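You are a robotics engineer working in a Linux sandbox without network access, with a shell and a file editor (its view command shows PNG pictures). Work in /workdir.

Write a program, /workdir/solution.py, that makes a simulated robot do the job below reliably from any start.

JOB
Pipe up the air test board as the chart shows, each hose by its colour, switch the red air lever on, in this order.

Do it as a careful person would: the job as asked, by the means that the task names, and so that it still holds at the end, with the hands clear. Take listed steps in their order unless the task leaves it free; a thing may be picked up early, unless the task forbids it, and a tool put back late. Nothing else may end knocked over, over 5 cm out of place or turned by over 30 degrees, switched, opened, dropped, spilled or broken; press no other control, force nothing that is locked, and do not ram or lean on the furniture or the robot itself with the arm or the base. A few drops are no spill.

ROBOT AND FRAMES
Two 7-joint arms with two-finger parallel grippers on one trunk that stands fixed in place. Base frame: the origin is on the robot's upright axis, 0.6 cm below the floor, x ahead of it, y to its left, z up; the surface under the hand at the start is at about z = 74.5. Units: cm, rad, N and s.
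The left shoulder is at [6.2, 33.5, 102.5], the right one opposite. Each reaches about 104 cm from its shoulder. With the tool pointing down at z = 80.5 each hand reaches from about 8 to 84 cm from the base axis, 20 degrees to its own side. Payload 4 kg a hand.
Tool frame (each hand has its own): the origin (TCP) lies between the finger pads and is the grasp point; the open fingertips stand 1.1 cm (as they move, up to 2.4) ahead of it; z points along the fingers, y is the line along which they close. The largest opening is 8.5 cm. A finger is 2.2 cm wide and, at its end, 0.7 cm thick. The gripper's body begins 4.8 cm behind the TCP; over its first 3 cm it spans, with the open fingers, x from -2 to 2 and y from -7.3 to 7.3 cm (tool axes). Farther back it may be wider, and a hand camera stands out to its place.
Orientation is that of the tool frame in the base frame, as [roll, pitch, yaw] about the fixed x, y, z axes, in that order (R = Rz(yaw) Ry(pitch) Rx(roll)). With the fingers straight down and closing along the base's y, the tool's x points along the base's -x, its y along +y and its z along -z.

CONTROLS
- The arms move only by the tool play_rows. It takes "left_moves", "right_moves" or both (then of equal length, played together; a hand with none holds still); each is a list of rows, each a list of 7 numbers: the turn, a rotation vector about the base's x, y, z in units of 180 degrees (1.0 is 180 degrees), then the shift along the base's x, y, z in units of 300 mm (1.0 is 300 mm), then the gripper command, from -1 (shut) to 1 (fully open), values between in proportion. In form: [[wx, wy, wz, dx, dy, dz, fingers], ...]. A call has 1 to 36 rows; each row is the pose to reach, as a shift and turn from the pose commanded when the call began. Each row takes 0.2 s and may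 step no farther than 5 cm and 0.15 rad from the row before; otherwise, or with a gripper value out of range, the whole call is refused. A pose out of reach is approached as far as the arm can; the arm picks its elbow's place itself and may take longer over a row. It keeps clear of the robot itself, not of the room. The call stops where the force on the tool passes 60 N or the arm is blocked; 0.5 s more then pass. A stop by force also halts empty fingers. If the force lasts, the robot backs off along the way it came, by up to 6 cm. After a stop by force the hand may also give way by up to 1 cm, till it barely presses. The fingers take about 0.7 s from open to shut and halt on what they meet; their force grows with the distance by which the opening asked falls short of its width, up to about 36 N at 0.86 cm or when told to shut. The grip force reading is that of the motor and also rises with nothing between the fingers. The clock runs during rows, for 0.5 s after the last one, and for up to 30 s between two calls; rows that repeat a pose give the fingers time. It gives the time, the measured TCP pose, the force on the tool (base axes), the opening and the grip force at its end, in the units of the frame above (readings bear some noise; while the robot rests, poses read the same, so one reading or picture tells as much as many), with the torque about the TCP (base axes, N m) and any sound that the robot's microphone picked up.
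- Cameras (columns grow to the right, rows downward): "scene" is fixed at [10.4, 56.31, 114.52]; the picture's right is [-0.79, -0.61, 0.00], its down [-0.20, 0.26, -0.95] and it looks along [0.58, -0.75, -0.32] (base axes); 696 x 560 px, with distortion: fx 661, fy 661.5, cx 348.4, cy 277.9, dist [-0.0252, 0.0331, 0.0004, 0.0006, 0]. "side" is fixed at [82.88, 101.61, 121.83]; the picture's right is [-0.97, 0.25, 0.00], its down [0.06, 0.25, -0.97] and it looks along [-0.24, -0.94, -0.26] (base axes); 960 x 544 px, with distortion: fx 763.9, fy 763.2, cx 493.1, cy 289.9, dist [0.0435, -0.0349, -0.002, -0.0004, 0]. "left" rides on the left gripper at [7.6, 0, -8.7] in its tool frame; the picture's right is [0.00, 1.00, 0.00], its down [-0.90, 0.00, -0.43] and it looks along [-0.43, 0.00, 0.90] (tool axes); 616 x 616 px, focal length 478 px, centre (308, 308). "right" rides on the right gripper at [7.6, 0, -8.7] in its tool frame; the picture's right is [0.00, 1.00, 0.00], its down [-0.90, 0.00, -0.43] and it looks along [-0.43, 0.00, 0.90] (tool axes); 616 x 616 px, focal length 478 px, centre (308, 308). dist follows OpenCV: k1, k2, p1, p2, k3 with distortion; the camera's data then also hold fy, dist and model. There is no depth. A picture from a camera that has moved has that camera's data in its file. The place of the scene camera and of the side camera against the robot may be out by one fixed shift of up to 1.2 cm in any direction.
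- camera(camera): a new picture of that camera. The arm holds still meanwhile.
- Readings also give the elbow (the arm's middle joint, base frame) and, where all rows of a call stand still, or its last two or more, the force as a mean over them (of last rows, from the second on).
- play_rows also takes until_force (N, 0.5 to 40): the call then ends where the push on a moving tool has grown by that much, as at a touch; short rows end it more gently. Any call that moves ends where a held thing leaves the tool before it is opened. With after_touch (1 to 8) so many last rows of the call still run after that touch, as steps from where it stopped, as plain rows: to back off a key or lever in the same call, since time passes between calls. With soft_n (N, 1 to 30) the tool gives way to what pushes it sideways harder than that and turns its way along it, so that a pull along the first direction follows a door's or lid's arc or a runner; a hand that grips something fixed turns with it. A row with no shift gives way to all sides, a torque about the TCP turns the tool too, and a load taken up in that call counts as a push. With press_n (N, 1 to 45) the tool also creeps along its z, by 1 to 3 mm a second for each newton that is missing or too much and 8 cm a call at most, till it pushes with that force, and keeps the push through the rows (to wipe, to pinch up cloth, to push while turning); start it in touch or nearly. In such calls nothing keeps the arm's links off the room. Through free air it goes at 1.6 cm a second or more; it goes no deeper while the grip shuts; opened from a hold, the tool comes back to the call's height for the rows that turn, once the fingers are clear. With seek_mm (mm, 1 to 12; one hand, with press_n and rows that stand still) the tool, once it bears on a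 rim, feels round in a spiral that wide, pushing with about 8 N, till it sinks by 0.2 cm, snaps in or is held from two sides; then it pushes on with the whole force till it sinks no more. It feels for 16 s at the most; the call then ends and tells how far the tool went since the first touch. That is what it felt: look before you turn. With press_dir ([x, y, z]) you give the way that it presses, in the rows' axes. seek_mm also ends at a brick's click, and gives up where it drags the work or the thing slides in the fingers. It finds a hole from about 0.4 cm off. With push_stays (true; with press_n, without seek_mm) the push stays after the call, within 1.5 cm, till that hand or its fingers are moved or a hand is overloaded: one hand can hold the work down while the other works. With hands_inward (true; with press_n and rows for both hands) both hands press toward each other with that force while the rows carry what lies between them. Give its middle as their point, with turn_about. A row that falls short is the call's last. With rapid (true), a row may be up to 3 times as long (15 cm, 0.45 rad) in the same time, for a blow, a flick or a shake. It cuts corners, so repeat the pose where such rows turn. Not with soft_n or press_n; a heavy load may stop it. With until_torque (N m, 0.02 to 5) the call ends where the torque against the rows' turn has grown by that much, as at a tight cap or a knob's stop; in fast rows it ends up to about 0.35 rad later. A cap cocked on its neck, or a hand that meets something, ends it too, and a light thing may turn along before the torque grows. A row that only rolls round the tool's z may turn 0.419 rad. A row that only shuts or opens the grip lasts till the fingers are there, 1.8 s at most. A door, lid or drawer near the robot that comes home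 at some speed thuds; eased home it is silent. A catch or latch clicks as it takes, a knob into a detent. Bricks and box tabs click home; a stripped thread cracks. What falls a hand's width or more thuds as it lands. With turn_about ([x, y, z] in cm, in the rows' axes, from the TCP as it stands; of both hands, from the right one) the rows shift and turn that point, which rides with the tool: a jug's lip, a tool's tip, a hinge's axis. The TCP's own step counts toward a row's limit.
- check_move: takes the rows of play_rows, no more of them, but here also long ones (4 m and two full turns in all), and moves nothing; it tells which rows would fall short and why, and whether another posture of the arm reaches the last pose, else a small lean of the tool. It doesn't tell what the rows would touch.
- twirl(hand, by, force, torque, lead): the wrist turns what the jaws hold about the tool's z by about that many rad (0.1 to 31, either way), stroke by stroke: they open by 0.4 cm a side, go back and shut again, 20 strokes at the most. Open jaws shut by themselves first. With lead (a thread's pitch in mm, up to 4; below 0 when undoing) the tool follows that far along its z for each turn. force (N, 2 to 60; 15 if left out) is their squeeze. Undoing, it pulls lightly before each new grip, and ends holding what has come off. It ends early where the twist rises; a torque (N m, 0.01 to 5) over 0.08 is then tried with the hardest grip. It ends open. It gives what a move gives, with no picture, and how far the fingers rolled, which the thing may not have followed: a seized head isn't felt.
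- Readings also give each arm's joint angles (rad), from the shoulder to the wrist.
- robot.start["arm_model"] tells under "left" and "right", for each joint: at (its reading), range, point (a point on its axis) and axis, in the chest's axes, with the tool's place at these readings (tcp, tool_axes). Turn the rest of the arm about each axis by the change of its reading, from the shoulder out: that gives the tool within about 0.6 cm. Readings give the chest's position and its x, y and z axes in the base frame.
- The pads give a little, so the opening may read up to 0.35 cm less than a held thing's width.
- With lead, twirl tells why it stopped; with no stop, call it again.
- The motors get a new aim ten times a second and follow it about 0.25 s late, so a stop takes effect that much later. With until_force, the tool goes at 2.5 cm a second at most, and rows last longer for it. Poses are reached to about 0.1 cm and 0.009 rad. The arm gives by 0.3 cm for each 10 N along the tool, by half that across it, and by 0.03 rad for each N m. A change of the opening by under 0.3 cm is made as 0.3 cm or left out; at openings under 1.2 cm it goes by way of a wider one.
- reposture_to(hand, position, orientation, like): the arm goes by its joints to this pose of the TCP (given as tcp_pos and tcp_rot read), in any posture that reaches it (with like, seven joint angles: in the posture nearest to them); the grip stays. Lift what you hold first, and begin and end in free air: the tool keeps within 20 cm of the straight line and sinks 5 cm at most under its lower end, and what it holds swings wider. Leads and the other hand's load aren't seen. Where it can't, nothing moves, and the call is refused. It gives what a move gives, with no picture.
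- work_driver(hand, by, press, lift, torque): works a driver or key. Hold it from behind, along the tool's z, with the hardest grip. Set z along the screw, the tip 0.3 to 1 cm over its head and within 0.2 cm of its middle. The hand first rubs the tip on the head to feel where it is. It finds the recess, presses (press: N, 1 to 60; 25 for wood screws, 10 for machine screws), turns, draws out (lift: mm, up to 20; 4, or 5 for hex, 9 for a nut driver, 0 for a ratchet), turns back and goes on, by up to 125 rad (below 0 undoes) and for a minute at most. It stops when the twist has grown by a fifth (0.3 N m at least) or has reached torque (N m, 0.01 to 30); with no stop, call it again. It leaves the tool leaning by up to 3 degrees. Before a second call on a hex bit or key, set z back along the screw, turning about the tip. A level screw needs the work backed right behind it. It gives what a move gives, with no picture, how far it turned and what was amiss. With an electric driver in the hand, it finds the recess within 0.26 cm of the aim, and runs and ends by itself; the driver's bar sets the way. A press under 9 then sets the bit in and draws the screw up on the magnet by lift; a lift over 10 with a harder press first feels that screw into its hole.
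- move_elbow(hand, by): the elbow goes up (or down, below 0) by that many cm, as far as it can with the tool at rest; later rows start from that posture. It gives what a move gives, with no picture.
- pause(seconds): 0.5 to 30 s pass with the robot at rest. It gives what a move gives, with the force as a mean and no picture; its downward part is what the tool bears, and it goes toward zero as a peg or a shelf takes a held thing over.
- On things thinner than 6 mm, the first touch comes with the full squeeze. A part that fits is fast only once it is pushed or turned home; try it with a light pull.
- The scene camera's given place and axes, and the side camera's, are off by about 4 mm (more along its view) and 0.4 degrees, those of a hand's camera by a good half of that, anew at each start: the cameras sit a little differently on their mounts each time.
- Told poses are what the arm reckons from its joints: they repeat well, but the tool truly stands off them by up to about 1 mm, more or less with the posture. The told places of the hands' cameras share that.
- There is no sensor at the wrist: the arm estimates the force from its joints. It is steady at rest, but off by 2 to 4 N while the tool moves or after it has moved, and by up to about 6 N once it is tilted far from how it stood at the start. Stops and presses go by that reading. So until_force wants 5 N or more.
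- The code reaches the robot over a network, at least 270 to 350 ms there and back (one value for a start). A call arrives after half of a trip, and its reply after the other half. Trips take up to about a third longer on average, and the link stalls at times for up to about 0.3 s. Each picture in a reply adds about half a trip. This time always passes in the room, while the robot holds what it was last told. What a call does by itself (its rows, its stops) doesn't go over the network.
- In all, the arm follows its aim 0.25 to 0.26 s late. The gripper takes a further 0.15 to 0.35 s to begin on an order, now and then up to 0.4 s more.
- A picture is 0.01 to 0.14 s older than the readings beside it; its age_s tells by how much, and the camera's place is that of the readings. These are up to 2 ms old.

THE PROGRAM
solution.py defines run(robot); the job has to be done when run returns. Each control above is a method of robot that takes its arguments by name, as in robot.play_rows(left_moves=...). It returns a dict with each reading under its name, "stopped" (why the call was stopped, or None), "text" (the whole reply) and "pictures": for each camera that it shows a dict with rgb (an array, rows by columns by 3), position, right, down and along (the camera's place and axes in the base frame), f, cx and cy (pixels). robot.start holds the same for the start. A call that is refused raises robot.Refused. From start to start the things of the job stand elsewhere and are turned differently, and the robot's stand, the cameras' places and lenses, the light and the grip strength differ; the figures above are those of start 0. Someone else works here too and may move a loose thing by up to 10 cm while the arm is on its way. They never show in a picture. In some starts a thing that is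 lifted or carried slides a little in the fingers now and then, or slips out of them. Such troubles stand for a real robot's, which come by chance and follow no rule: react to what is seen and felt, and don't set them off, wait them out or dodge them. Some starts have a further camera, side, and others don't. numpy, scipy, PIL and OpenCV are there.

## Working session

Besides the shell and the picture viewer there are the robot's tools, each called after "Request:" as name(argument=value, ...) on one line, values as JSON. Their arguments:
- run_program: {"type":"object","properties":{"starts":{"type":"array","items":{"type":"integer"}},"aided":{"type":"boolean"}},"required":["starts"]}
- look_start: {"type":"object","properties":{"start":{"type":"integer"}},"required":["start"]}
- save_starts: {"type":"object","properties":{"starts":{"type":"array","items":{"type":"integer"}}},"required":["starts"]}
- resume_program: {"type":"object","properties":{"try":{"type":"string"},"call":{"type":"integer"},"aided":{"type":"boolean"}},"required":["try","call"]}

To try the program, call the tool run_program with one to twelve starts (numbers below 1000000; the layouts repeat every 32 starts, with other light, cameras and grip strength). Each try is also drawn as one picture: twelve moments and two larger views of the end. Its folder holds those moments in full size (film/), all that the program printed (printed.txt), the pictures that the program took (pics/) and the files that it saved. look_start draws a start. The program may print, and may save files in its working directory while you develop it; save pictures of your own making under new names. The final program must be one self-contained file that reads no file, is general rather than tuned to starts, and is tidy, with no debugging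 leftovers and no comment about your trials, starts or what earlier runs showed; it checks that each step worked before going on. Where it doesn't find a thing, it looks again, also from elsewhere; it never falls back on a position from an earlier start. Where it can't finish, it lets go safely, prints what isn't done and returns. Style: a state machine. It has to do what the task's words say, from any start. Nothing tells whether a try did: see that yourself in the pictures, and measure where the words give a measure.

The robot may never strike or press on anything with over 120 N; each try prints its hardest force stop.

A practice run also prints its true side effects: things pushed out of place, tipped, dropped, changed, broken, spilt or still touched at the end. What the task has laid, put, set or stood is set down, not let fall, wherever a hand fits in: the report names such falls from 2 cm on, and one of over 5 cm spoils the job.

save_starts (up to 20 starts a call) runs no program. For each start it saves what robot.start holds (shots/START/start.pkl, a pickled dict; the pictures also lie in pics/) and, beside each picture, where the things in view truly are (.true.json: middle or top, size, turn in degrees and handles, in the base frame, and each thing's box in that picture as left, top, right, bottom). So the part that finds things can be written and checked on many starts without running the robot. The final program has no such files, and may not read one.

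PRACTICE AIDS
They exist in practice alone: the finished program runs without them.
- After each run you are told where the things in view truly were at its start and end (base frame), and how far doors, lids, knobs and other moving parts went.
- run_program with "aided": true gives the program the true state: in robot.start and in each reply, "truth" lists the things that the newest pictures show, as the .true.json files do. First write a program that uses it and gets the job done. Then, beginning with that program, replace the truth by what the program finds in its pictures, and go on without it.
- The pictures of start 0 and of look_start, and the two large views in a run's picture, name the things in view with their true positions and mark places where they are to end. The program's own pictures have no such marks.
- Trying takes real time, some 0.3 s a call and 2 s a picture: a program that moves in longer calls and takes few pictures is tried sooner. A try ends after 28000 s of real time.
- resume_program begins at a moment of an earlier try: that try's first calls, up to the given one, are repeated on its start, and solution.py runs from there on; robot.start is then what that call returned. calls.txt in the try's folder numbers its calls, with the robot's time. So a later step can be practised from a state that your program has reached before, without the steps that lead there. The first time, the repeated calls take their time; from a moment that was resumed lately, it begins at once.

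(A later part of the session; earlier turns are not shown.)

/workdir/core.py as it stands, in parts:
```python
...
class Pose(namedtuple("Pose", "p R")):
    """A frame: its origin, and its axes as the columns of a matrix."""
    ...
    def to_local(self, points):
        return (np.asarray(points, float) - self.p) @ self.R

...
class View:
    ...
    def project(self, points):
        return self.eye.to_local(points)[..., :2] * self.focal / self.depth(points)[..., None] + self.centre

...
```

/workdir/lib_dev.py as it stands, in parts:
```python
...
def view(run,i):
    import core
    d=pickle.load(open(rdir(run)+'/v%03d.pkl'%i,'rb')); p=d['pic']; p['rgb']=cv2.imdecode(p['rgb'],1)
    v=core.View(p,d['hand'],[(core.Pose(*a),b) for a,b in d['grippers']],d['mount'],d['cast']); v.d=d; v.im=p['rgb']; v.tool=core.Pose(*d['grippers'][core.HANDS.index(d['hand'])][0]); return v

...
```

```bash
cd /workdir && cat src/g_job.py; cat dbg.py e5.py lg.sh show.py
```

```text
# ---------------------------------------------------------------- the job

# The side to which each wrist is bent while its hand works at the board.
SIDE_ON = {"left": -1, "right": 1}
# Heading and tilt of the views from which the board is measured.
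SURVEY_VIEWS = {"right": ((10, 30), (45, 40), (80, 57)), "left": ((-75, 50), (-45, 65), (0, 57))}
# Places, in the board's frame, around which hoses are looked for.
LOOKOUTS = ((-4, 24), (-4, -24), (-2, 42), (-2, -40), (0, 0), (12, 30), (12, -30), (-18, 20), (-18, -20))
HANGING_HEIGHT = 33  # of a hand that holds out a hose, above the table
HANGING_TWIST = 0.47  # the share of a hose's sideways bend that is left while it hangs
SETBACKS_ALLOWED = 10  # for each hose, and for each other part of the job

Hose = namedtuple("Hose", "colour ports")
Find = namedtuple("Find", "view plug hand tilt")
Offer = namedtuple("Offer", "pose plug heading bend")


def hose_bends(hose):
    """How far left of each hand's heading the hose is to bend, so that it is not twisted between its ports."""
    run = heading_of(np.subtract(PORTS[hose.ports["right"]], PORTS[hose.ports["left"]]))
    bend = 45 * np.clip(round((run + 15) / 45), -1, 1)
    return {"left": bend, "right": min(90 + bend, 90)}


class Job:
    """The state machine. Each state is a method that returns the next state."""

    def __init__(self, robot):
        self.rig = Rig(robot)
        self.board = None
        self.table_z = ROUGH_TABLE_Z
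        self.hoses = None  # those still to do, the present one first
        self.piped = []
        self.air_on = False
        self.lookouts = list(LOOKOUTS)
        self.tried = []  # places where picking the present hose was tried
        self.found = self.offer = None
        self.misses = 0  # failed tries in a row to take a free plug
        self.holds = {}
        self.setbacks = 0

    def run(self):
        state = self.decide
        while state:
            try:
                state = state()
            except (Setback, self.rig.robot.Refused) as setback:
                print(f"{state.__name__}: {setback}")
                self.setbacks += 1
                state = self.regain if self.setbacks <= SETBACKS_ALLOWED else self.finish

    # ------------------------------------------------------------ helpers

    @property
    def hose(self):
        return self.hoses[0]

    @property
    def yaw(self):
        return heading_of(self.board.R[:, 0])

    def heading(self, hand):
        return heading_of(self.rig.pose(hand).R[:, 1]) + 90

    def handover_spot(self, holder, height):
        """The place in front of the board where a hand holds out a hose."""
        return np.array([min(41, self.board.p[0] - 13), -10 + 8 * OUTWARD[holder], self.table_z + height])

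    def park(self, hand):
        side = OUTWARD[hand]
        pose = Pose(np.array([44, 42 * side, self.table_z + 32]), tool_axes(-20 * side, 15))
        if not self.rig.is_at(hand, pose, within=3):
            self.rig.swing(hand, pose)

    def look_down(self, target, distance):
        """A view from above, by the hand on the target's side."""
        hand = "left" if target[1] > 0 else "right"
        self.park(OTHER[hand])
        heading = self.rig.chains[hand].bearing(target)
        self.rig.swing(hand, *(viewpoint(target, distance, heading, LOOK_DOWN + more) for more in (0, 12, 25, -15)))
        return self.rig.look(hand)

    def look_from_side(self, hand, target, distance, heading, tilt):
        """A view from about the given side, as near to it as the arm gets."""
        self.park(OTHER[hand])
        self.rig.swing(hand, *(viewpoint(target, distance, heading + aside, tilt - steeper)
                               for steeper in (0, 15) for aside in (0, -15, 15, -30, 30)), wrist=SIDE_ON[hand])
        return self.rig.look(hand)

    def check_holds(self):
        for hand in self.holds:
            if not grips_plug(self.rig, hand):
                raise Setback(f"the {hand} hand has lost its plug")

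    def ways_to_pick(self, view, around):
        """Each way to pick the present hose that a view offers, after its merit."""
        hidden = view.cover(fixtures(self.board), 3)
        for merit, plug in find_lying_plugs(view, self.hose.colour, around, hidden)[:3]:
            merit += 0.1 * hose_side(view, self.hose.colour, plug) - 3 * clutter_beside(view, plug)
            merit -= sum(np.linalg.norm(plug.middle - place) < 1.5 for place in self.tried)
            for hand in HANDS:
                for tilt in (0, 15, -15, 30, -30, 45):
                    grasp = top_grasp(plug, tilt)
                    if self.rig.reaches(hand, grasp.shifted(15 * UP)) and self.rig.reaches(hand, grasp):
                        yield merit - 0.01 * abs(tilt) + 0.2 * (hand == view.hand), Find(view, plug, hand, tilt)
                        break

    def ways_to_take(self, holder, plug):
        """Each way to hold a hose out for the other hand, best first; `plug` is its free plug in the tool frame."""
        rig, hand = self.rig, OTHER[holder]
        heading = -90 * OUTWARD[hand]
        for twist in (0, -45, 45, -90, 90, -135, 135, 180):
            bend = hose_bends(self.hose)[hand] + twist
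            axes = tool_axes(heading + bend + 180 - HANGING_TWIST * self.holds[holder].bend, 0)
            pose = Pose(self.handover_spot(holder, HANGING_HEIGHT) - axes @ plug.middle * [1, 1, 0], axes)
            free = Plug(pose.to_base(plug.middle), axes @ plug.axis)
            grasp = side_grasp(free, heading)
            if (free.axis @ level(heading) > -0.2 and gap_between(grasp, pose) > 1
                    and lowest_point(grasp) > self.table_z + 4
                    and rig.reaches(holder, pose) and rig.reaches(hand, grasp, -1)):
                yield Offer(pose, free, heading, bend)

    def port_heading(self, hand):
        """The heading with which a hand can work at its port of the present hose."""
        port = port_place(self.board, self.hose.ports[hand])
        if hand == "left":
            wishes = (-15, -5, 5, 15, -25, -35)
        else:
            wishes = range(95 if hose_bends(self.hose)["left"] > 0 else 75, 40, -10)
        for heading in self.yaw + np.array(wishes):
            grasp = side_grasp(Plug(port, -UP), heading)
            if all(self.rig.reaches(hand, grasp.shifted(shift), SIDE_ON[hand])
                   for shift in (1.5 * level(self.yaw), 5 * UP - 9 * level(heading))):
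                return heading
        raise Setback(f"port {self.hose.ports[hand]} is out of reach")

    # ------------------------------------------------------------ states

    def decide(self):
        if self.board is None:
            return self.survey
        if self.hoses is None:
            return self.read
        if not self.hoses:
            return self.finish if self.air_on else self.switch_on
        if not self.holds:
            return self.find
        if len(self.holds) == 1:
            return self.hold_out
        return self.line_up if all(hold.upright for hold in self.holds.values()) else self.let_go

    def survey(self):
        """Find the board, then measure it and the hands' cameras against each other."""
        for y in (-8, 18, -35):
            around = np.array([62, y, ROUGH_TABLE_Z + PORT_HEIGHT])
            rough = spot_board(self.look_down(around, 42), around)
            if rough:
                break
        else:
            raise Setback("the board is not in sight")
        views = [self.look_from_side(hand, rough.to_base([6, -1, 0]), 29, heading, tilt)
                 for hand, angles in SURVEY_VIEWS.items() for heading, tilt in angles]
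        self.board, self.rig.mounts = survey_board(views, rough)
        self.table_z = self.board.p[2] - PORT_HEIGHT
        return self.read

    def read(self):
        """Read off the chart which ports each hose joins; they are piped up from left to right."""
        for hand, aside in (("left", 5), ("left", 18), ("right", -8), ("right", 5)):
            middle = chart_frame(self.board).to_base([6, aside, 0])
            chart = read_chart(self.look_from_side(hand, middle, 38, self.yaw, 75), self.board)
            if chart:
                hoses = [Hose(colour, dict(zip(HANDS, ports))) for colour, ports in chart.items()]
                self.hoses = sorted(hoses, key=lambda hose: -PORTS[hose.ports["right"]][1])
                return self.find
        raise Setback("the chart cannot be read")

    def find(self):
        """Look round the table for the present hose, and choose the plug and the hand to lift it by."""
        for lookout in self.lookouts:
            around = self.board.to_base([*lookout, PLUG_RADIUS - PORT_HEIGHT])
            ways = self.ways_to_pick(self.look_down(around, 42), around)
            merit, self.found = max(ways, key=lambda way: way[0], default=(0, None))
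            if merit > 0.3:
                self.lookouts.sort(key=lambda each: each != lookout)
                return self.pick
        self.tried.clear()
        raise Setback(f"no plug of the {self.hose.colour} hose is in sight")

    def pick(self):
        """Look at the plug again from close by, take it from above and lift the hose."""
        rig, (view, plug, hand, tilt) = self.rig, self.found
        self.tried.append(plug.middle)
        self.park(OTHER[hand])
        rig.swing(hand, top_grasp(plug, tilt).shifted(15 * UP))
        rig.grip(hand, 2.8)
        rig.move(hand, top_grasp(plug, tilt).shifted(-5 * top_grasp(plug, tilt).R[:, 2]))
        plug, share = fit_plug([view, rig.look(hand)], self.hose.colour, plug, slack=(2, 2, 0.5), lean=15)
        if share < 0.35:
            raise Setback("the plug is not where it was seen")
        grasp = top_grasp(plug, tilt)
        rig.move(hand, grasp, step=0.8)
        rig.grip(hand, 0)
        self.holds[hand] = Hold(in_tool(plug, grasp), 90 * hose_side(view, self.hose.colour, plug), False)
        self.check_holds()
        lifted = grasp.shifted(15 * UP)
        x, _, z = self.handover_spot(hand, HANGING_HEIGHT)
        rig.move(hand, lifted, Pose(np.array([x, lifted.p[1], z]), lifted.R), step=2)
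        return self.hold_out

    def hold_out(self):
        """Turn the hanging hose before the empty hand's camera, find its free plug and offer it to that hand."""
        rig, ((holder, hold),) = self.rig, self.holds.items()
        hand, spot = OTHER[holder], self.handover_spot(holder, HANGING_HEIGHT)
        views, poses = [], []
        for facing in rig.chains[holder].bearing(spot) + OUTWARD[hand] * (np.array([-45, 0, 45]) + 20 * (self.setbacks % 3)):
            pose = Pose(spot - 5 * level(facing + HANGING_TWIST * hold.bend), tool_axes(facing, 0))
            if views:
                rig.move(holder, pose)
                rig.wait(0.8)
            else:
                rig.swing(holder, pose)
                rig.grip(hand, 8.5)
                rig.swing(hand, viewpoint(spot - 18 * UP, 32, -90 * OUTWARD[hand], 85), wrist=-1)
            self.check_holds()
            views.append(rig.look(hand))
            poses.append(rig.pose(holder))
        for view, pose in zip(views, poses):
            view.carry_along(pose, poses[-1])
        plug = find_free_plug(views, self.hose.colour, Plug(spot - 14 * UP, -UP), 13, 100,
                              poses[-1].to_base(hold.plug.middle))
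        if plug is None:
            raise Setback("the free plug does not show")
        offers = list(self.ways_to_take(holder, Plug(poses[-1].to_local(plug.middle), plug.axis @ poses[-1].R)))
        if not offers:
            raise Setback("the free plug cannot be got at")
        self.offer = offers[self.misses % len(offers)]
        rig.turn_to(holder, self.offer.pose)
        return self.take

    def take(self):
        """The empty hand takes the free plug from the side, so that it can be held upright."""
        rig, ((holder, hold),), colour = self.rig, self.holds.items(), self.hose.colour
        hand, (_, plug, heading, bend) = OTHER[holder], self.offer
        self.misses += 1
        before = side_grasp(plug, heading, back=6)
        views = []
        for aside in (-3.5, 3.5):
            rig.move(hand, before.shifted(aside * before.R[:, 1]))
            views.append(rig.look(hand))
        plug = find_free_plug(views, colour, plug, 4, 30, rig.pose(holder).to_base(hold.plug.middle))
        if plug is None:
            raise Setback("the free plug is not where it was seen")
        rig.grip(hand, 3.6)
        rig.move(hand, side_grasp(plug, heading, back=4.5), side_grasp(plug, heading), step=1)
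        grasp = rig.pose(hand)
        plug, share = fit_plug(views + [rig.look(hand)], colour, plug, play=0.1)
        if share < 0.35:
            raise Setback("the free plug has shifted")
        rig.grip(hand, 0)
        self.holds[hand] = Hold(in_tool(plug, grasp), bend, True)
        self.check_holds()
        self.misses = 0
        return self.decide

    def let_go(self):
        """The hand whose hold will not do lowers its plug beside the other one, opens and makes way."""
        rig = self.rig
        hand = next(hand for hand, hold in self.holds.items() if not hold.upright)
        keeper = OTHER[hand]
        hold, middle, heading = self.holds[keeper], self.handover_spot(hand, 24), self.heading(keeper)
        aside = level(heading + np.clip(hold.bend, -60, 60))
        rig.follow({keeper: [upright_pose(hold, middle, heading)],
                    hand: [Pose(middle + 14 * aside + 6 * UP, rig.pose(hand).R)]})
        self.check_holds()
        del self.holds[hand]
        rig.grip(hand, 5)
        clear = rig.pose(hand).shifted(-6 * rig.pose(hand).R[:, 2] + 3 * aside)
        rig.move(hand, clear, Pose(np.array([middle[0], 40 * OUTWARD[hand], clear.p[2]]), clear.R))
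        return self.hold_out

    def line_up(self):
        """Bring both plugs upright and side by side, the way they are to stand in their ports."""
        rig, hold = self.rig, self.holds["left"]
        holder = max(HANDS, key=lambda hand: rig.pose(hand).p[2])
        if rig.wrist_bend("left") > 0:
            rig.swing("left", upright_pose(hold, rig.pose("left").p - [3, 0, 2], -15), wrist=-1)
        middle, span = self.handover_spot(holder, 20), 4.5 * level(hose_bends(self.hose)["left"] - 15)
        rig.follow({"left": [upright_pose(hold, middle - span, -15)],
                    "right": [upright_pose(self.holds["right"], middle + span, 90)]})
        self.check_holds()
        return self.carry

    def carry(self):
        """Bring both plugs over their ports, low and from the front right, past the hoses already there."""
        rig, board, ports = self.rig, self.board, self.hose.ports
        headings = {hand: self.port_heading(hand) for hand in HANDS}
        over = {hand: np.array([*PORTS[ports[hand]], TIP + 4]) for hand in HANDS}
        lane = min([over["right"][1]] + [PORTS[port][1] - 8 for hose in self.piped for port in hose.ports.values()])
        gate = np.array([-6, lane, TIP + 6])
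        span = 8 * level(hose_bends(self.hose)["left"] - 15)
        places = {"left": (gate - span + 5 * UP, gate - span, over["left"] + [-5, 0, 0], over["left"]),
                  "right": (gate + 5 * UP, gate, over["right"] + [-5, -3, 0], over["right"])}
        rig.follow({hand: [upright_pose(self.holds[hand], place, headings[hand])
                           for place in board.to_base(places[hand])] for hand in HANDS}, step=2)
        self.check_holds()
        return self.plug_in

    def plug_in(self):
        rig = self.rig
        ports = {hand: port_place(self.board, self.hose.ports[hand]) for hand in HANDS}
        poses = {hand: upright_pose(self.holds[hand], ports[hand] + (TIP + 0.5) * UP, self.heading(hand))
                 for hand in HANDS}
        rig.follow({hand: [pose] for hand, pose in poses.items()}, step=0.8)
        for hand in HANDS:
            if not push_home(rig, hand, self.holds[hand], ports[hand]):
                raise Setback(f"the plug did not go home in port {self.hose.ports[hand]}")
        return self.withdraw

    def withdraw(self):
        """Let go of both plugs, back away and see that they stand in their ports."""
        rig, hose = self.rig, self.hose
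        self.holds.clear()
        for hand in HANDS:
            rig.grip(hand, 2.6)
        rig.follow({hand: [rig.pose(hand).shifted(up * UP - back * level(self.heading(hand)))
                           for back, up in ((4, 0.5), (9, 3))] for hand in HANDS}, step=1.5)
        for hand in HANDS:
            seated = Plug(port_place(self.board, hose.ports[hand]) + SHOULDER * UP, -UP)
            plug, share = fit_plug([rig.look(hand)], hose.colour, seated, slack=(0.05, 0.05, 1), lean=2)
            print("seat", hose.ports[hand], plug.middle - seated.middle, round(share, 2))
        rig.follow({hand: [rig.pose(hand).shifted(20 * UP)] for hand in HANDS})
        self.piped.append(self.hoses.pop(0))
        self.tried.clear()
        self.setbacks = 0
        return self.decide

    def switch_on(self):
        """Push the lever round with the left hand's shut fingertips, leaning away from the hoses."""
        rig, board = self.rig, self.board
        pivot = board.to_base(LEVER_PIVOT)
        self.park("right")
        axes = tool_axes(self.yaw + 90, -20)

        def pushing(angle):
            clearance = 0.55 + np.abs(level(angle)) @ [1.1, 0.75, 0]
            tips = board.to_base(LEVER_PIVOT + 4.0 * level(angle) + clearance * level(angle - 90) + 0.7 * UP)
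            return Pose(tips - fingertip_reach(0) * axes[:, 2], axes)

        rig.swing("left", pushing(-10).shifted(22 * UP + 6 * board.R[:, 1]))
        rig.grip("left", 0)
        rig.move("left", pushing(-10).shifted(-6 * axes[:, 2]))
        rig.move("left", *(pushing(angle) for angle in range(-10, 93, 6)), step=0.6)
        rig.move("left", pushing(80), pushing(80).shifted(-25 * axes[:, 2]))
        rig.grip("left", 8.5)
        angle = lever_angle(self.look_down(pivot + 3 * board.R[:, 1], 36), board)
        print("lever", angle)
        self.air_on = angle is not None and angle > 80
        return self.finish

    def regain(self):
        """After a setback, bring both hands up into free air, with whatever they still hold."""
        rig = self.rig
        rig.wait(1)
        self.holds = {hand: hold for hand, hold in self.holds.items() if grips_plug(rig, hand)}
        for hand in set(HANDS) - set(self.holds):
            rig.grip(hand, 2.8)
            rig.nudge(hand, -7 * rig.pose(hand).R[:, 2], step=1.5)
        rig.follow({hand: [rig.pose(hand).shifted(max(self.table_z + 28 - rig.pose(hand).p[2], 0) * UP)]
                    for hand in HANDS}, step=1.5)
        return self.decide

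    def finish(self):
        for hand in HANDS:
            self.park(hand)


def run(robot):
    Job(robot).run()

# ---- debug harness
import pickle, time
_log=open('log.txt','w')
def log(*a): print(*a,file=_log,flush=True)
np.set_printoptions(precision=2,suppress=True,linewidth=200)
class Spy:
    def __init__(s,r): s.r=r; s.start=r.start; s.Refused=r.Refused; s.n=0; s.truth=r.start.get('truth'); s.watch=lambda r:None
    def __getattr__(s,k):
        f=getattr(s.r,k)
        def g(**kw):
            s.n+=1
            try: r=f(**kw)
            except s.r.Refused as e:
                print('  #%d REFUSED'%s.n,k,str(e)[:150]); log('  #%d REFUSED'%s.n,k,e,kw if k!='play_rows' else ''); raise
            s.truth=r.get('truth',s.truth)
            if k=='camera': s.pic=r['pictures'][kw['camera']]
            elif 't' in r:
                for h in HANDS:
                    if h+'_moves' in kw or kw.get('hand')==h:
                        extra={a:b for a,b in r.items() if not a.startswith(('left_','right_','chest','left joints','right joints')) and a not in('t','text','truth','pictures') and b}
                        log('  #%d %s t%.0f %s'%(s.n,k[:4],r['t'],h[0]),r[h+'_tcp_pos'],'F',r[h+'_contact_force'],'op',r[h+'_opening'],'q',np.array(r[h+'_joint angles']),extra or '')
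            s.watch(r)
            return r
        return g
_look=Rig.look; _cnt=[0]
def look(self,hand):
    v=_look(self,hand); p=dict(self.robot.pic); p['rgb']=cv2.imencode('.png',p['rgb'])[1]
    pickle.dump(dict(pic=p,hand=hand,grippers=[(tuple(self.pose(h)),self.opening(h)) for h in HANDS],mount=self.mounts[hand],cast=v.cast,truth=self.robot.truth,call=self.robot.n),open('v%03d.pkl'%_cnt[0],'wb'))
    log('  #%d view %d %s'%(self.robot.n,_cnt[0],hand)); _cnt[0]+=1
    return v
Rig.look=look
def snap(rig,c='scene'):
    rig.robot.camera(camera=c); p=rig.robot.pic; p['poses']={h:tuple(rig.pose(h)) for h in HANDS}
    cv2.imwrite('snap%03d.jpg'%rig.robot.n,p['rgb'][...,::-1])
def tplugs(rig,c): return [(np.array(t['centre']),t.get('yaw'),t.get('tilt')) for t in (rig.robot.truth or []) if t['name']==c+' hose plug']
def _wrap(name):
    f=getattr(Job,name)
    def g(self):
        log('== %s %s (next call %d)'%(name,self.hoses[0].colour if self.hoses else '',self.rig.robot.n+1))
        pickle.dump(dict(board=self.board and tuple(self.board),mounts=self.rig.mounts,casts=self.rig.casts,jaws=self.rig.jaws,state=name,hoses=self.hoses and [tuple(h) for h in self.hoses],piped=[tuple(h) for h in self.piped],holds={k:(tuple(h.plug),)+tuple(h[1:]) for k,h in self.holds.items()}),open('s%03d.pkl'%self.rig.robot.n,'wb'))
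        if self.board: pickle.dump((tuple(self.board),self.rig.mounts),open('state.pkl','wb'))
        try: return f(self)
        except Setback as e:
            log('!! SETBACK',e); print('#%d'%self.rig.robot.n,self.hoses[0].colour if self.hoses else '',end=' '); snap(self.rig)
            self.nsb=getattr(self,'nsb',0)+1
            if self.nsb>=MAXSB: print(e,'STOP'); return None
            raise
    g.__name__=name; setattr(Job,name,g)
for _n in 'survey read find pick hold_out line_up take let_go carry plug_in withdraw switch_on regain finish inspect unplug lay_down'.split():
    if hasattr(Job,_n): _wrap(_n)
def _logged(name,fmt):
    f=globals()[name]
    def g(*a,**k):
        r=f(*a,**k); log("     "+name,*fmt(a,r)); return r
    globals()[name]=g
def _err(p,c):
    t=tplugs(JOB.rig,c)
    return (p.middle-min(t,key=lambda t:np.linalg.norm(t[0]-p.middle))[0]) if t and p is not None else None
def _tl(r):
    P=JOB.rig.pose(list(JOB.holds)[0]); return r and '%s %s'%(P.to_local(r.middle).round(1),r.axis@P.R)
_logged('find_free_plug',lambda a,r:('in tool',_tl(r),'bend',list(JOB.holds.values())[0].bend,'err',_err(r,a[1]),'exp err',_err(a[2],a[1])))
_logged('fit_plug',lambda a,r:(len(a[0]),r[0].middle,r[0].axis,round(float(r[1]),2),'err',_err(r[0],a[1])))
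def _watch(r):
    if JOB.hoses and 'left_tcp_pos' in r:
        for h,hold in JOB.holds.items():
            P=Pose(np.array(r[h+'_tcp_pos']),Rotation.from_euler('xyz',r[h+'_tcp_rot']).as_matrix()); t=tplugs(JOB.rig,JOB.hose.colour)
            if t:
                t=min(t,key=lambda t:np.linalg.norm(t[0]-P.to_base(hold.plug.middle))); d=P.to_local(t[0])-hold.plug.middle
                tl=angle_between(P.R@hold.plug.axis,-UP)
                if np.linalg.norm(d-_last.get(h,9))>.15: log('     HELD',h,d,'tilt true %s est %.0f'%(t[2],tl)); _last[h]=d
    for h in HANDS:
        if h not in JOB.holds: _last.pop(h,None)
_last={}
MAXSB=3
def run(robot):
    global JOB
    JOB=Job(Spy(robot)); JOB.rig.robot.watch=_watch
    JOB.run(); print('piped',len(JOB.piped),'air',JOB.air_on); snap(JOB.rig)
# lg.sh run start from to
awk -v a=$3 -v b=$4 '/^  #[0-9]+/{n=substr($1,2)+0} n>=a && n<=b' /workdir/runs/$(printf %03d $1)_start$2/log.txt | sed 's/array(//g; s/),//g; s/  */ /g; s/\[ /[/g; s/, / /g' | cut -c1-${5:-190}
import sys
from lib_dev import *
# show.py size cols run:start:v3 run:start:s36 ...
size,cols=int(sys.argv[1]),int(sys.argv[2]); ims=[]
for a in sys.argv[3:]:
    r,s,ks=a.split(':'); r=(int(r),int(s))
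    for k in ks.split(','):
        if k[0]=='v': im=view(r,int(k[1:])).im
        elif k[0]=='f': im=cv2.imread(sorted(glob.glob(rdir(r)+'/film/*'))[int(k[1:])])[...,::-1]
        else: im=cv2.imread(rdir(r)+'/snap%03d.jpg'%int(k[1:]) if k[1:] else sorted(glob.glob(rdir(r)+'/snap*'))[-1])[...,::-1]
        im=cv2.resize(bright(im),(size,size*im.shape[0]//im.shape[1]),interpolation=cv2.INTER_AREA); cv2.putText(im,s+k,(3,16),0,.55,(255,0,255),2); ims.append(im)
mont(ims,cols,'v/a.png')
```

```bash
cd /workdir && sh lg.sh 12 19 100 150 220
```

```text
 #100 play t225 r [60.64 3.18 81.44] F [3.6 -3.3 7.2] op 1.43 q [-2.69 -1.18 -2.5 1.31 1.53 -1.52 -0.78] 
 #101 play t227 r [60.65 3.17 81.17] F [3.6 -2.1 7.4] op 1.43 q [-2.69 -1.19 -2.51 1.3 1.52 -1.52 -0.78] 
 #102 play t228 r [60.65 3.16 81.04] F [3.2 -3.8 11.8] op 1.43 q [-2.69 -1.19 -2.51 1.3 1.52 -1.52 -0.77] 
 #103 play t230 r [60.66 3.17 80.99] F [1.0 -3.7 16.3] op 1.43 q [-2.69 -1.18 -2.52 1.3 1.53 -1.51 -0.77] 
 #104 play t231 r [60.64 3.18 80.95] F [1.9 -4.3 20.2] op 1.43 q [-2.69 -1.18 -2.52 1.31 1.52 -1.51 -0.77] 
 #105 play t232 r [60.63 3.19 80.73] F [3.0 -3.0 22.9] op 1.43 q [-2.69 -1.19 -2.52 1.31 1.52 -1.51 -0.76] 
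 #106 play t234 r [60.64 3.19 80.44] F [1.9 -3.8 25.3] op 1.43 q [-2.69 -1.19 -2.52 1.31 1.52 -1.51 -0.76] {'heard': 'snap'}
 #107 play t236 r [60.65 3.18 80.44] F [4.7 -2.4 4.1] op 1.43 q [-2.69 -1.19 -2.51 1.3 1.52 -1.52 -0.76] 
== withdraw yellow (next call 108)
 #108 play t237 l [51.76 -2.65 80.42] F [0.6 0.9 -0.7] op 2.55 q [0.42 1.13 -0.79 2.13 -0.78 -1.44 0.59] 
 #109 play t239 r [60.65 3.19 80.34] F [4.5 -1.9 0.7] op 2.55 q [-2.69 -1.2 -2.52 1.3 1.52 -1.52 -0.76] 
 #110 play t241 l [43.02 -0.46 83.32] F [0.4 1.3 -1.4] op 2.55 q [0.55 1.09 -0.88 2.34 -0.95 -1.65 0.43] 
 #110 play t241 r [61.62 -5.84 83.39] F [3.5 -2.3 0.3] op 2.55 q [-2.82 -1.15 -2.47 1.31 1.61 -1.65 -0.72] 
 #111 view 25 left
 fit_plug 1 [52.63 -2.89 78.86] [0. 0. -1.] 0.91 err [-0.07 0.01 0.16]
 #112 view 26 right
 fit_plug 1 [60.55 4.05 78.86] [-0. 0. -1.] 0.79 err [-0.05 -0.05 0.16]
 #113 play t245 l [42.99 -0.44 103.36] F [0.2 -0.1 -2.6] op 2.55 q [0.22 0.55 -1.3 2.19 -1.42 -1.32 0.96] 
 #113 play t245 r [61.6 -5.79 103.43] F [3.8 -1.3 1.0] op 2.55 q [-2.81 -0.86 -2.41 1.18 1.72 -1.78 -1.06] 
== find blue (next call 114)
 #114 repo t256 r [44.01 -42.01 105.45] F [0.1 -0.8 1.0] op 2.55 q [-0.45 0.06 -0.09 1.8 -0.18 1.08 0.79] 
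 #115 repo t263 l [45.2 21.82 105.01] F [-0.8 -0.6 -2.6] op 2.55 q [0.13 -0.04 -0.13 1.99 -0.02 0.74 0.02] 
 #116 view 27 left
 fit_plug 1 [47.07 28.61 74.16] [-0.88 -0.48 0.02] 0.53 err [-0.03 -0.09 0.16]
 fit_plug 1 [49.83 23.71 74.16] [-0.87 -0.48 -0.05] 0.93 err [-0.07 -0.09 0.16]
 fit_plug 1 [49.83 23.71 74.16] [-0.87 -0.48 -0.05] 0.93 err [-0.07 -0.09 0.16]
== pick blue (next call 117)
 #117 repo t266 l [50.31 23.92 91.02] F [0.0 0.1 -1.5] op 2.55 q [0.21 0.48 0.01 1.7 -0.01 0.97 -0.7 ] 
 #118 play t268 l [50.29 23.92 91.04] F [-0.1 0.4 -1.5] op 2.89 q [0.21 0.48 0.01 1.7 -0.01 0.97 -0.7 ] 
 #119 play t270 l [50.28 23.97 81.08] F [0.5 0.3 0.0] op 2.89 q [0.21 0.64 0.01 1.81 -0.01 0.69 -0.69] 
 #120 view 28 left
 fit_plug 2 [49.87 23.68 73.93] [-0.88 -0.48 -0.03] 0.88 err [-0.03 -0.12 -0.07]
 #121 play t272 l [50.28 23.92 75.84] F [0.3 -0.1 -0.4] op 2.86 q [0.21 0.74 0.01 1.84 -0.02 0.56 -0.69] 
 #122 play t274 l [50.28 23.92 75.88] F [0.6 -0.5 -0.1] op 1.39 q [0.21 0.74 0.01 1.84 -0.02 0.56 -0.69] 
 #123 play t279 l [39.59 23.93 106.43] F [0.0 -0.3 -1.8] op 1.36 q [0.27 0.1 0.01 1.7 -0. 1.34 -0.77] 
 HELD left [0.04 0.01 -0.09] tilt true 90 est 88
== hold_out blue (next call 124)
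 #124 repo t282 l [35.85 -5.33 106.41] F [0.6 0.3 -1.2] op 1.39 q [0.9 0.43 -0.01 1.25 0. 1.46 -0.88] 
 #125 play t284 r [44.02 -41.97 105.49] F [1.2 -0.4 1.3] op 8.53 q [-0.45 0.07 -0.09 1.8 -0.18 1.09 0.79] 
 #126 repo t293 r [39.6 -21.47 96.42] F [4.1 -3.2 -0.4] op 8.53 q [-0.51 0.86 0.02 2.06 2.1 -1.61 -0.18] 
 #127 view 29 right
 #128 play t296 l [34.59 -1.62 106.49] F [0.0 0.5 -0.5] op 1.39 q [0.76 0.34 -0.16 1.38 0.05 1.42 -0.12] 
 #130 view 30 right
 #131 play t301 l [36.34 1.81 106.38] F [0.7 0.7 -1.4] op 1.39 q [0.58 0.32 -0.3 1.43 0.09 1.4 0.71] 
 #133 view 31 right
 fit_plug 3 [41.59 -3.94 87.98] [0.13 0.53 -0.83] 0.28 err [-0.01 -0.14 -0.02]
 fit_plug 3 [38.54 -0.44 99.46] [0.54 0.84 0. ] 0.38 err [2.14 -2.74 -5.04]
 find_free_plug in tool None bend 90 err None exp err [-1.98 1.8 4.44]
!! SETBACK the free plug does not show
== regain blue (next call 135)
 #136 play t308 r [39.61 -21.46 96.4] F [4.2 -3.2 -0.3] op 2.86 q [-0.51 0.86 0.02 2.06 2.1 -1.6 -0.18] 
 #137 play t310 r [39.64 -28.54 97.08] F [4.9 -3.5 0.6] op 2.86 q [-0.62 0.87 0.07 1.93 2.22 -1.73 -0.24] 
 #138 play t311 l [36.34 1.82 106.34] F [0.9 0.5 -0.9] op 1.36 q [0.58 0.32 -0.3 1.43 0.09 1.4 0.72] 
 #138 play t311 r [39.62 -28.49 101.45] F [4.7 -3.6 0.8] op 2.86 q [-0.62 0.77 0.06 1.93 2.21 -1.78 -0.33] 
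== hold_out blue (next call 139)
 #139 repo t316 l [34.94 -3.83 106.38] F [-0.2 0.2 -0.3] op 1.39 q [0.89 0.38 -0.02 1.32 0. 1.44 -0.53] 
 #140 play t318 r [39.62 -28.49 101.42] F [4.8 -3.6 0.6] op 8.53 q [-0.62 0.77 0.06 1.93 2.21 -1.78 -0.33] 
 #141 repo t320 r [39.59 -21.45 96.42] F [4.6 -4.3 1.8] op 8.53 q [-0.52 0.87 0. 2.06 2.1 -1.6 -0.18] 
 #142 view 32 right
 #143 play t322 l [35.08 0.05 106.44] F [0.3 -0.2 -1.9] op 1.36 q [0.73 0.32 -0.16 1.42 0.05 1.41 0.26] 
 #145 view 33 right
 #146 play t327 l [37.82 2.68 106.44] F [0.7 0.6 -0.6] op 1.39 q [0.55 0.33 -0.3 1.42 0.09 1.41 1.09] 
 #148 view 34 right
 fit_plug 3 [40.84 -4.35 88.09] [0.3 0.46 -0.84] 0.07 err [0.04 -0.05 -0.01]
 fit_plug 3 [39. 0. 99.26] [-0.45 -0.88 0.17] 0.06 err [1. -3.1 -5.34]
 find_free_plug in tool None bend 90 err None exp err [-1.18 2.3 4.34]
!! SETBACK the free plug does not show
```

```bash
cd /workdir && grep -h REFUSED runs/012_start*/log.txt | cut -c1-500; ls runs; ls runs/012_start0 | head -20; cat lib_dev.py
```

```text
  #50 REFUSED reposture_to it found no way there; nothing moved {'hand': 'right', 'position': [35.734346870777124, -19.82997882824663, 107.72154138783155], 'like': [0.3986741312924515, 0.038824326753550006, -0.014088978856371726, 1.7190848779650816, 0.0006176670771985441, 1.3835815260782756, -0.7769614404200013], 'orientation': [3.141592653589793, 0.0, -0.3635716889342222]}
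  #128 REFUSED reposture_to it found no way there; nothing moved {'hand': 'right', 'position': [35.734346870777124, -19.82997882824663, 107.72154138783155], 'like': [0.3986741312924515, 0.038824326753550006, -0.014088978856371726, 1.7190848779650816, 0.0006176670771985441, 1.3835815260782756, -0.7769614404200013], 'orientation': [3.141592653589793, 0.0, -0.3635716889342222]}
  #152 REFUSED reposture_to it found no way there; nothing moved {'hand': 'right', 'position': [36.64085170751083, -21.311065571716767, 107.72154138783155], 'like': [0.3469490474270122, 0.045303128321062806, -0.013382786019469675, 1.7122364972158992, 0.000677687420773508, 1.3839514203863308, -0.37547175465519617], 'orientation': [3.141592653589793, 0.0, -0.014505838535356252]}
  #230 REFUSED reposture_to it found no way there; nothing moved {'hand': 'right', 'position': [35.387506885228376, -18.027827095658655, 107.72154138783155], 'like': [0.4525206380115156, 0.04971651001969054, -0.014782735230571964, 1.7075435961206957, 0.0008084345309907545, 1.3842322356954182, -0.8315284235883258], 'orientation': [3.141592653589793, 0.0, -0.3635716889342222]}
  #15 REFUSED reposture_to it found no way there; nothing moved {'hand': 'left', 'position': [46.793515490529636, -4.015827427988646, 92.1471201111165], 'like': [1.139757012730499, 0.6307578581700408, -0.06713643888499075, 2.0089922522080057, -1.542067938662846, -0.9288319510380707, 0.61335608584186], 'orientation': [3.141592653589793, -0.9948376736367678, 0.0]}
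  #51 REFUSED reposture_to it found no way there; nothing moved {'hand': 'right', 'position': [34.984766114297074, -19.88096612419943, 106.43836820181639], 'like': [0.4049523669727821, 0.02834365441595706, -0.015525542024427146, 1.7715811770232228, 0.0003757291982711532, 1.341717712845154, -0.7734910298194724], 'orientation': [3.141592653589793, 0.0, -0.3525900082328819]}
  #67 REFUSED reposture_to it found no way there; nothing moved {'hand': 'right', 'position': [35.90748078535136, -21.35200881444528, 106.43836820181639], 'like': [0.35257353391327484, 0.034948403807707445, -0.014346255048696648, 1.7646926044228133, 0.00043868296993643913, 1.3420015267223102, -0.37087851191333543], 'orientation': [3.141592653589793, 0.0, -0.0035241578340159396]}
003_start0
004_start0
005_start0
006_start0
007_start0
008_start0
009_start0
010_start1
010_start11
010_start19
010_start2
010_start22
010_start25
010_start27
010_start3
010_start31
010_start4
010_start5
010_start8
011_start0
011_start19
012_start0
012_start19
calls.txt
film
film.png
log.txt
pics
printed.txt
s000.pkl
s016.pkl
s018.pkl
s020.pkl
s027.pkl
s038.pkl
s046.pkl
s049.pkl
s061.pkl
s069.pkl
s070.pkl
s071.pkl
s089.pkl
s095.pkl
import pickle, json, glob, numpy as np, cv2
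def load(s): return pickle.load(open(f'/workdir/shots/{s}/start.pkl','rb'))
def truth(s):
    out={}
    for f in glob.glob(f'/workdir/shots/{s}/pics/*.true.json'):
        for t in json.load(open(f))['things']:
            out[(t['name'],tuple(t['centre']))]=t
    return [out[k] for k in sorted(out)]
def mont(ims,cols,path):
    h=max(i.shape[0] for i in ims); w=max(i.shape[1] for i in ims)
    rows=(len(ims)+cols-1)//cols
    M=np.zeros((rows*h,cols*w,3),np.uint8)
    for k,i in enumerate(ims):
        if i.ndim==2: i=np.dstack([i]*3)
        M[k//cols*h:k//cols*h+i.shape[0],k%cols*w:k%cols*w+i.shape[1]]=i
    cv2.imwrite(path,M[...,::-1])
def pk(run): return [pickle.load(open(f,'rb')) for f in sorted(glob.glob(f'/workdir/runs/{run:03d}_*/p*.pkl'))]
def ray(p,u,v):
    d=p['along']+p['right']*(u-p['cx'])/p['f']+p['down']*(v-p['cy'])/p['f']; return d/np.linalg.norm(d)
def proj(p,X):
    d=np.asarray(X,float)-p['position']; z=d@p['along']
    return np.stack([p['f']*(d@p['right'])/z+p['cx'],p['f']*(d@p['down'])/z+p['cy']],-1)
def onz(p,u,v,z):
    d=ray(p,u,v); return p['position']+d*(z-p['position'][2])/d[2]
def tri(obs):
    A=np.zeros((3,3));b=np.zeros(3)
    for p,u,v in obs:
        d=ray(p,u,v);M=np.eye(3)-np.outer(d,d);A+=M;b+=M@p['position']
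    return np.linalg.solve(A,b)
def crop(p,X,w,h,size):
    u,v=proj(p,X); k=size/w*((np.array(X)-p['position'])@p['along'])/p['f']; H=int(size*h/w)
    return cv2.warpAffine(p['rgb'],np.array([[k,0,size/2-k*u],[0,k,H/2-k*v]]),(size,H),flags=cv2.INTER_CUBIC)
def bright(i,g=.7): return (255*(i/255.)**g).astype(np.uint8)
np.set_printoptions(precision=2,suppress=True,linewidth=160)
def rdir(run): return glob.glob(f'/workdir/runs/{run:03d}_*')[0] if isinstance(run,int) else '/workdir/runs/%03d_start%d'%run
def nviews(run): return len(glob.glob(rdir(run)+'/v*.pkl'))
def starts(run): return sorted(int(d.split('start')[1]) for d in glob.glob(f'/workdir/runs/{run:03d}_*'))
def board_of(run):
    import core
    return core.Pose(*pickle.load(open(rdir(run)+'/state.pkl','rb'))[0])
def view(run,i):
    import core
    d=pickle.load(open(rdir(run)+'/v%03d.pkl'%i,'rb')); p=d['pic']; p['rgb']=cv2.imdecode(p['rgb'],1)
    v=core.View(p,d['hand'],[(core.Pose(*a),b) for a,b in d['grippers']],d['mount'],d['cast']); v.d=d; v.im=p['rgb']; v.tool=core.Pose(*d['grippers'][core.HANDS.index(d['hand'])][0]); return v

def true_board(things):
    import core
    l=[t for t in things if 'lever' in t['name']][0]; pv=np.array(l['pivot']); yaw=core.heading_of(np.array(l['handles'][0])-pv)-l['now']
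    R=core.turn(core.UP,yaw); return core.Pose(pv-R@[8,10.5,0],R)
```

```bash
cd /workdir && python3 show.py 500 3 12:19:v29,v30,v31,v32,v33,v34; cat runs/012_start19/calls.txt | sed -n 120,150p
```

```text
120 278.9 s play_rows
121 281.7 s reposture_to
122 283.9 s play_rows
123 293.2 s reposture_to
124 293.6 s camera
125 296.2 s play_rows
126 297.8 s pause
127 298.1 s camera
128 300.8 s play_rows
129 302.4 s pause
130 302.7 s camera
131 303.6 s camera
132 305.7 s pause
133 307.9 s play_rows
134 309.8 s play_rows
135 311.2 s play_rows
136 315.8 s reposture_to
137 318.0 s play_rows
138 319.6 s reposture_to
139 319.9 s camera
140 322.5 s play_rows
141 324.1 s pause
142 324.4 s camera
143 327.1 s play_rows
144 328.7 s pause
145 329.0 s camera
146 329.9 s camera
147 330.4 s camera
```

View /workdir/v/a.png

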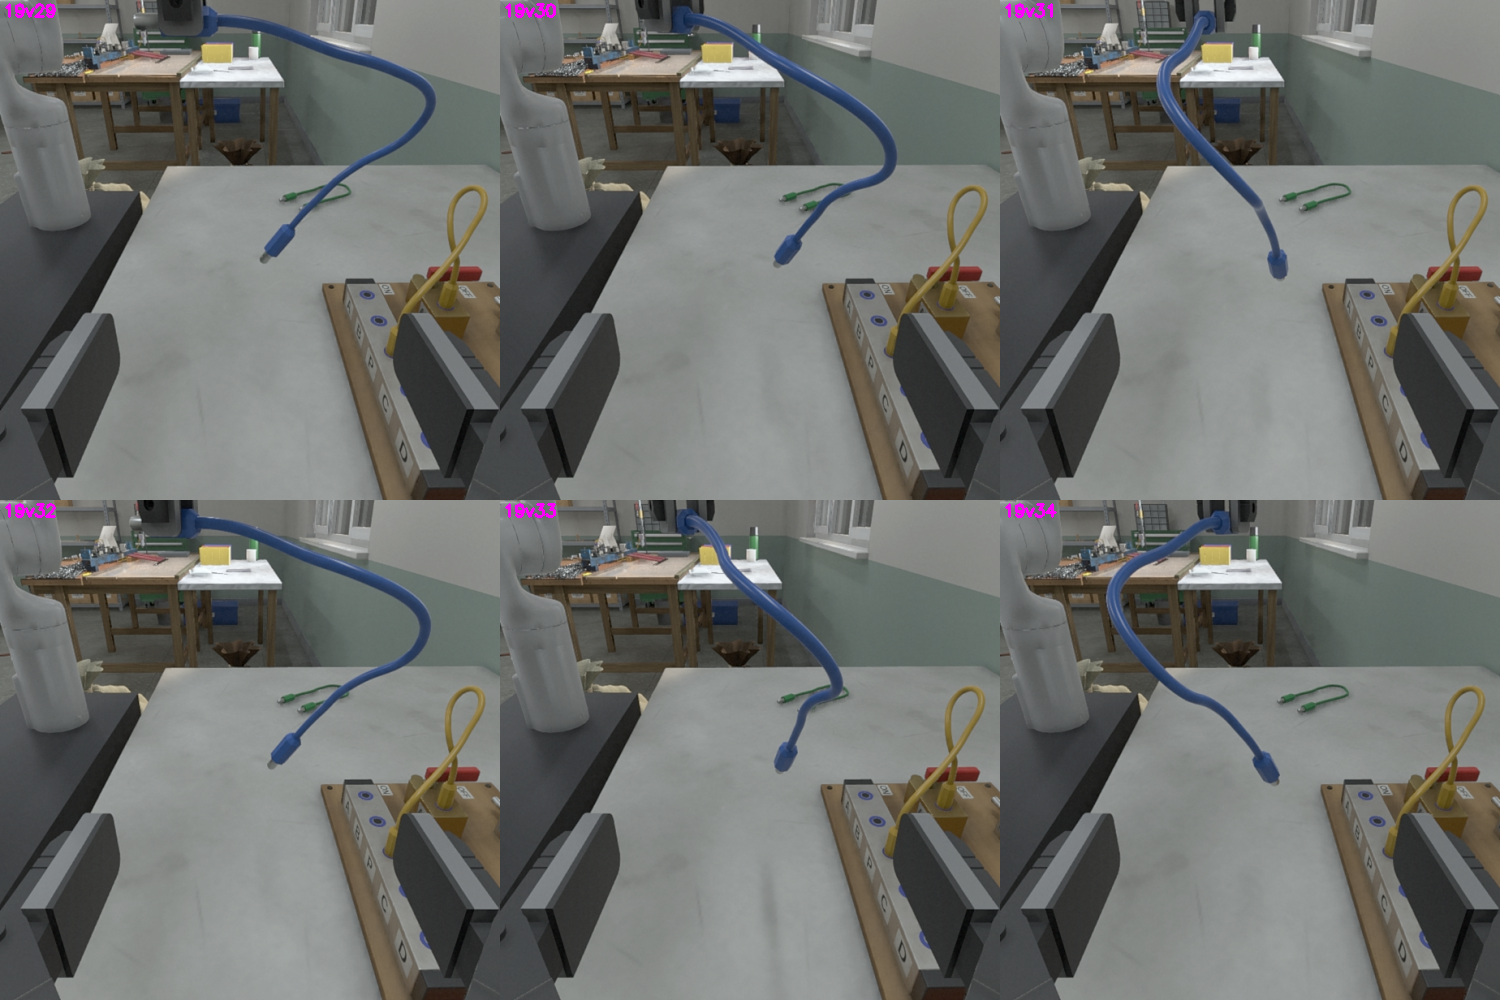

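```bash
cd /workdir && cat > t1.py <<'E'
from lib_dev import *
import core
from core import *
for run,ids,c in (((12,19),range(29,35),'blue'),):
    for i in ids:
        v=view(run,i); H=Pose(*v.d['grippers'][0][0])
        t=[t for t in v.d['truth'] if t['name']==c+' hose plug']
        t=min(t,key=lambda t:t['centre'][2])
        print(i,H.to_local(t['centre']),t.get('tilt'),t.get('yaw'),v.project(np.array(t['centre'])), v.d['pic'].get('age_s'))
E
python3 t1.py; grep -h -B4 "find_free_plug" runs/012_start0/log.txt | grep -E "fit_plug|find_free" | sed 's/  */ /g' | cut -c1-170
```

```text
29 [ 5.66 -5.22 18.41] 33 -126.0 [339.61 300.26] 0.027
30 [ 5.5  -5.46 18.31] 33 -171.0 [351.57 310.22] 0.03
31 [ 5.4  -5.44 18.35] 33 144.0 [342.54 328.33] 0.046
32 [ 5.83 -5.21 18.56] 32 -148.0 [347.44 310.55] 0.032
33 [ 5.38 -5.38 18.31] 33 169.0 [349.36 318.5 ] 0.034
34 [ 5.42 -5.31 18.33] 33 124.0 [328.87 332.46] 0.027
 fit_plug 3 [ 40.52 -2.25 104. ] [-0.96 -0.27 0.09] 0.31 err [ 3.52 -4.55 -1.7 ]
 fit_plug 3 [42.4 -3.73 88.92] [ 0.1 0.51 -0.86] 0.88 err [ 0. -0.03 -0.18]
 find_free_plug in tool [ 5.4 -5.4 18.8] [-0.51 -0.1 0.86] bend 90 err [ 0. -0.03 -0.18] exp err [-2.01 1.7 4.62]
 fit_plug 2 [40.5 -2.43 89.03] [-0.29 0.44 -0.85] 0.71 err [ 0.1 -0.13 0.13]
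 find_free_plug in tool [ 5.7 -5.2 18.7] [-0.52 -0.13 0.85] bend 90 err [ 0.1 -0.13 0.13] exp err [-0.01 0.3 0.05]
 fit_plug 3 [ 40.59 -16.04 95.66] [-0.09 -0.46 -0.89] 0.93 err [-0.01 0.06 0.06]
 find_free_plug in tool [ 5.6 -3.9 12. ] [-0.46 0.08 0.88] bend 90 err [-0.01 0.06 0.06] exp err [-0.21 -1.9 -1.88]
 fit_plug 2 [ 40.34 -18.01 95.55] [ 0.09 -0.48 -0.87] 0.86 err [ 0.04 -0.01 0.05]
 find_free_plug in tool [ 5.6 -3.9 12.1] [-0.48 0.07 0.88] bend 90 err [ 0.04 -0.01 0.05] exp err [0.09 0. 0.18]
 fit_plug 3 [42.78 -3.42 89.51] [ 0.16 0.5 -0.85] 0.86 err [ 0.08 -0.12 0.01]
 fit_plug 3 [ 40.14 -3.58 100.55] [-0.75 -0.66 0.08] 0.36 err [ 3.04 -5.78 -5.15]
 find_free_plug in tool [ 5.1 -5.7 18.1] [-0.5 -0.16 0.85] bend 90 err [ 0.08 -0.12 0.01] exp err [-2.31 1.3 4.22]
 fit_plug 2 [40.55 -2.35 89.48] [-0.25 0.45 -0.86] 0.93 err [ 0.05 -0.15 0.08]
 find_free_plug in tool [ 5.4 -5.6 18.3] [-0.49 -0.16 0.86] bend 90 err [ 0.05 -0.15 0.08] exp err [-0.11 0.2 0.2 ]
 fit_plug 3 [ 41.2 -16.65 95.81] [-0.03 -0.51 -0.86] 0.93 err [ 0. -0.05 0.01]
 find_free_plug in tool [ 5.3 -3. 11.9] [-0.49 0.15 0.86] bend 90 err [ 0. -0.05 0.01] exp err [-0.81 -1.4 -2.08]
 fit_plug 2 [ 40.33 -17.76 95.87] [-0.22 -0.45 -0.87] 0.93 err [0.03 0.14 0.07]
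 find_free_plug in tool [ 5.5 -3.2 11.8] [-0.48 0.15 0.87] bend 90 err [0.03 0.14 0.07] exp err [ 0.09 -0.1 -0.01]
 fit_plug 3 [ 40.78 -16.55 95.76] [ 0.12 -0.49 -0.86] 0.93 err [ 0.08 -0.05 -0.04]
 fit_plug 3 [ 40.78 -16.55 95.76] [ 0.12 -0.49 -0.86] 0.93 err [ 0.08 -0.05 -0.04]
 find_free_plug in tool [ 5.2 -3. 11.9] [-0.49 0.12 0.86] bend 90 err [ 0.08 -0.05 -0.04] exp err [-0.31 -1.5 -2.08]
 fit_plug 2 [ 40.47 -17.64 95.96] [-0.46 -0.16 -0.87] 0.93 err [0.07 0.06 0.16]
 find_free_plug in tool [ 5.4 -3.4 11.8] [-0.47 0.13 0.87] bend 90 err [0.07 0.06 0.16] exp err [-0.01 -0.3 -0. ]
 fit_plug 3 [38.83 -4.03 89.08] [-0.09 0.53 -0.84] 0.95 err [ 0.03 -0.03 -0.02]
 fit_plug 3 [38.83 -4.02 89.08] [-0.09 0.53 -0.84] 0.95 err [ 0.03 -0.02 -0.02]
 find_free_plug in tool [ 5.7 4.9 18.6] [-0.53 0.1 0.84] bend -90 err [ 0.03 -0.03 -0.02] exp err [1.59 2. 4.62]
 fit_plug 2 [40.28 -2.4 89.43] [-0.55 -0.08 -0.83] 0.91 err [0.08 0. 0.13]
 fit_plug 2 [40.28 -2.4 89.43] [-0.55 -0.08 -0.83] 0.91 err [0.08 0. 0.13]
 find_free_plug in tool [ 5.6 5.2 18.3] [-0.54 0.1 0.84] bend -90 err [0.08 0. 0.13] exp err [ 0.19 0.4 -0.19]
 fit_plug 3 [ 39.96 -16.17 93.89] [-0.1 -0.42 -0.9 ] 0.93 err [ 0.06 0.13 -0.01]
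 find_free_plug in tool [ 6.1 -2.8 13.8] [-0.43 0.06 0.9 ] bend 45 err [ 0.06 0.13 -0.01] exp err [ 0.49 -1.7 -0.18]
 fit_plug 2 [ 40.2 -17.85 93.98] [-0.38 -0.23 -0.9 ] 0.93 err [0.1 0.05 0.08]
 fit_plug 2 [ 40.2 -17.84 93.98] [-0.38 -0.23 -0.9 ] 0.93 err [0.1 0.06 0.08]
 find_free_plug in tool [ 6.1 -3. 13.8] [-0.44 0.05 0.9 ] bend 45 err [0.1 0.05 0.08] exp err [ 0.29 -0.1 -0.03]
```

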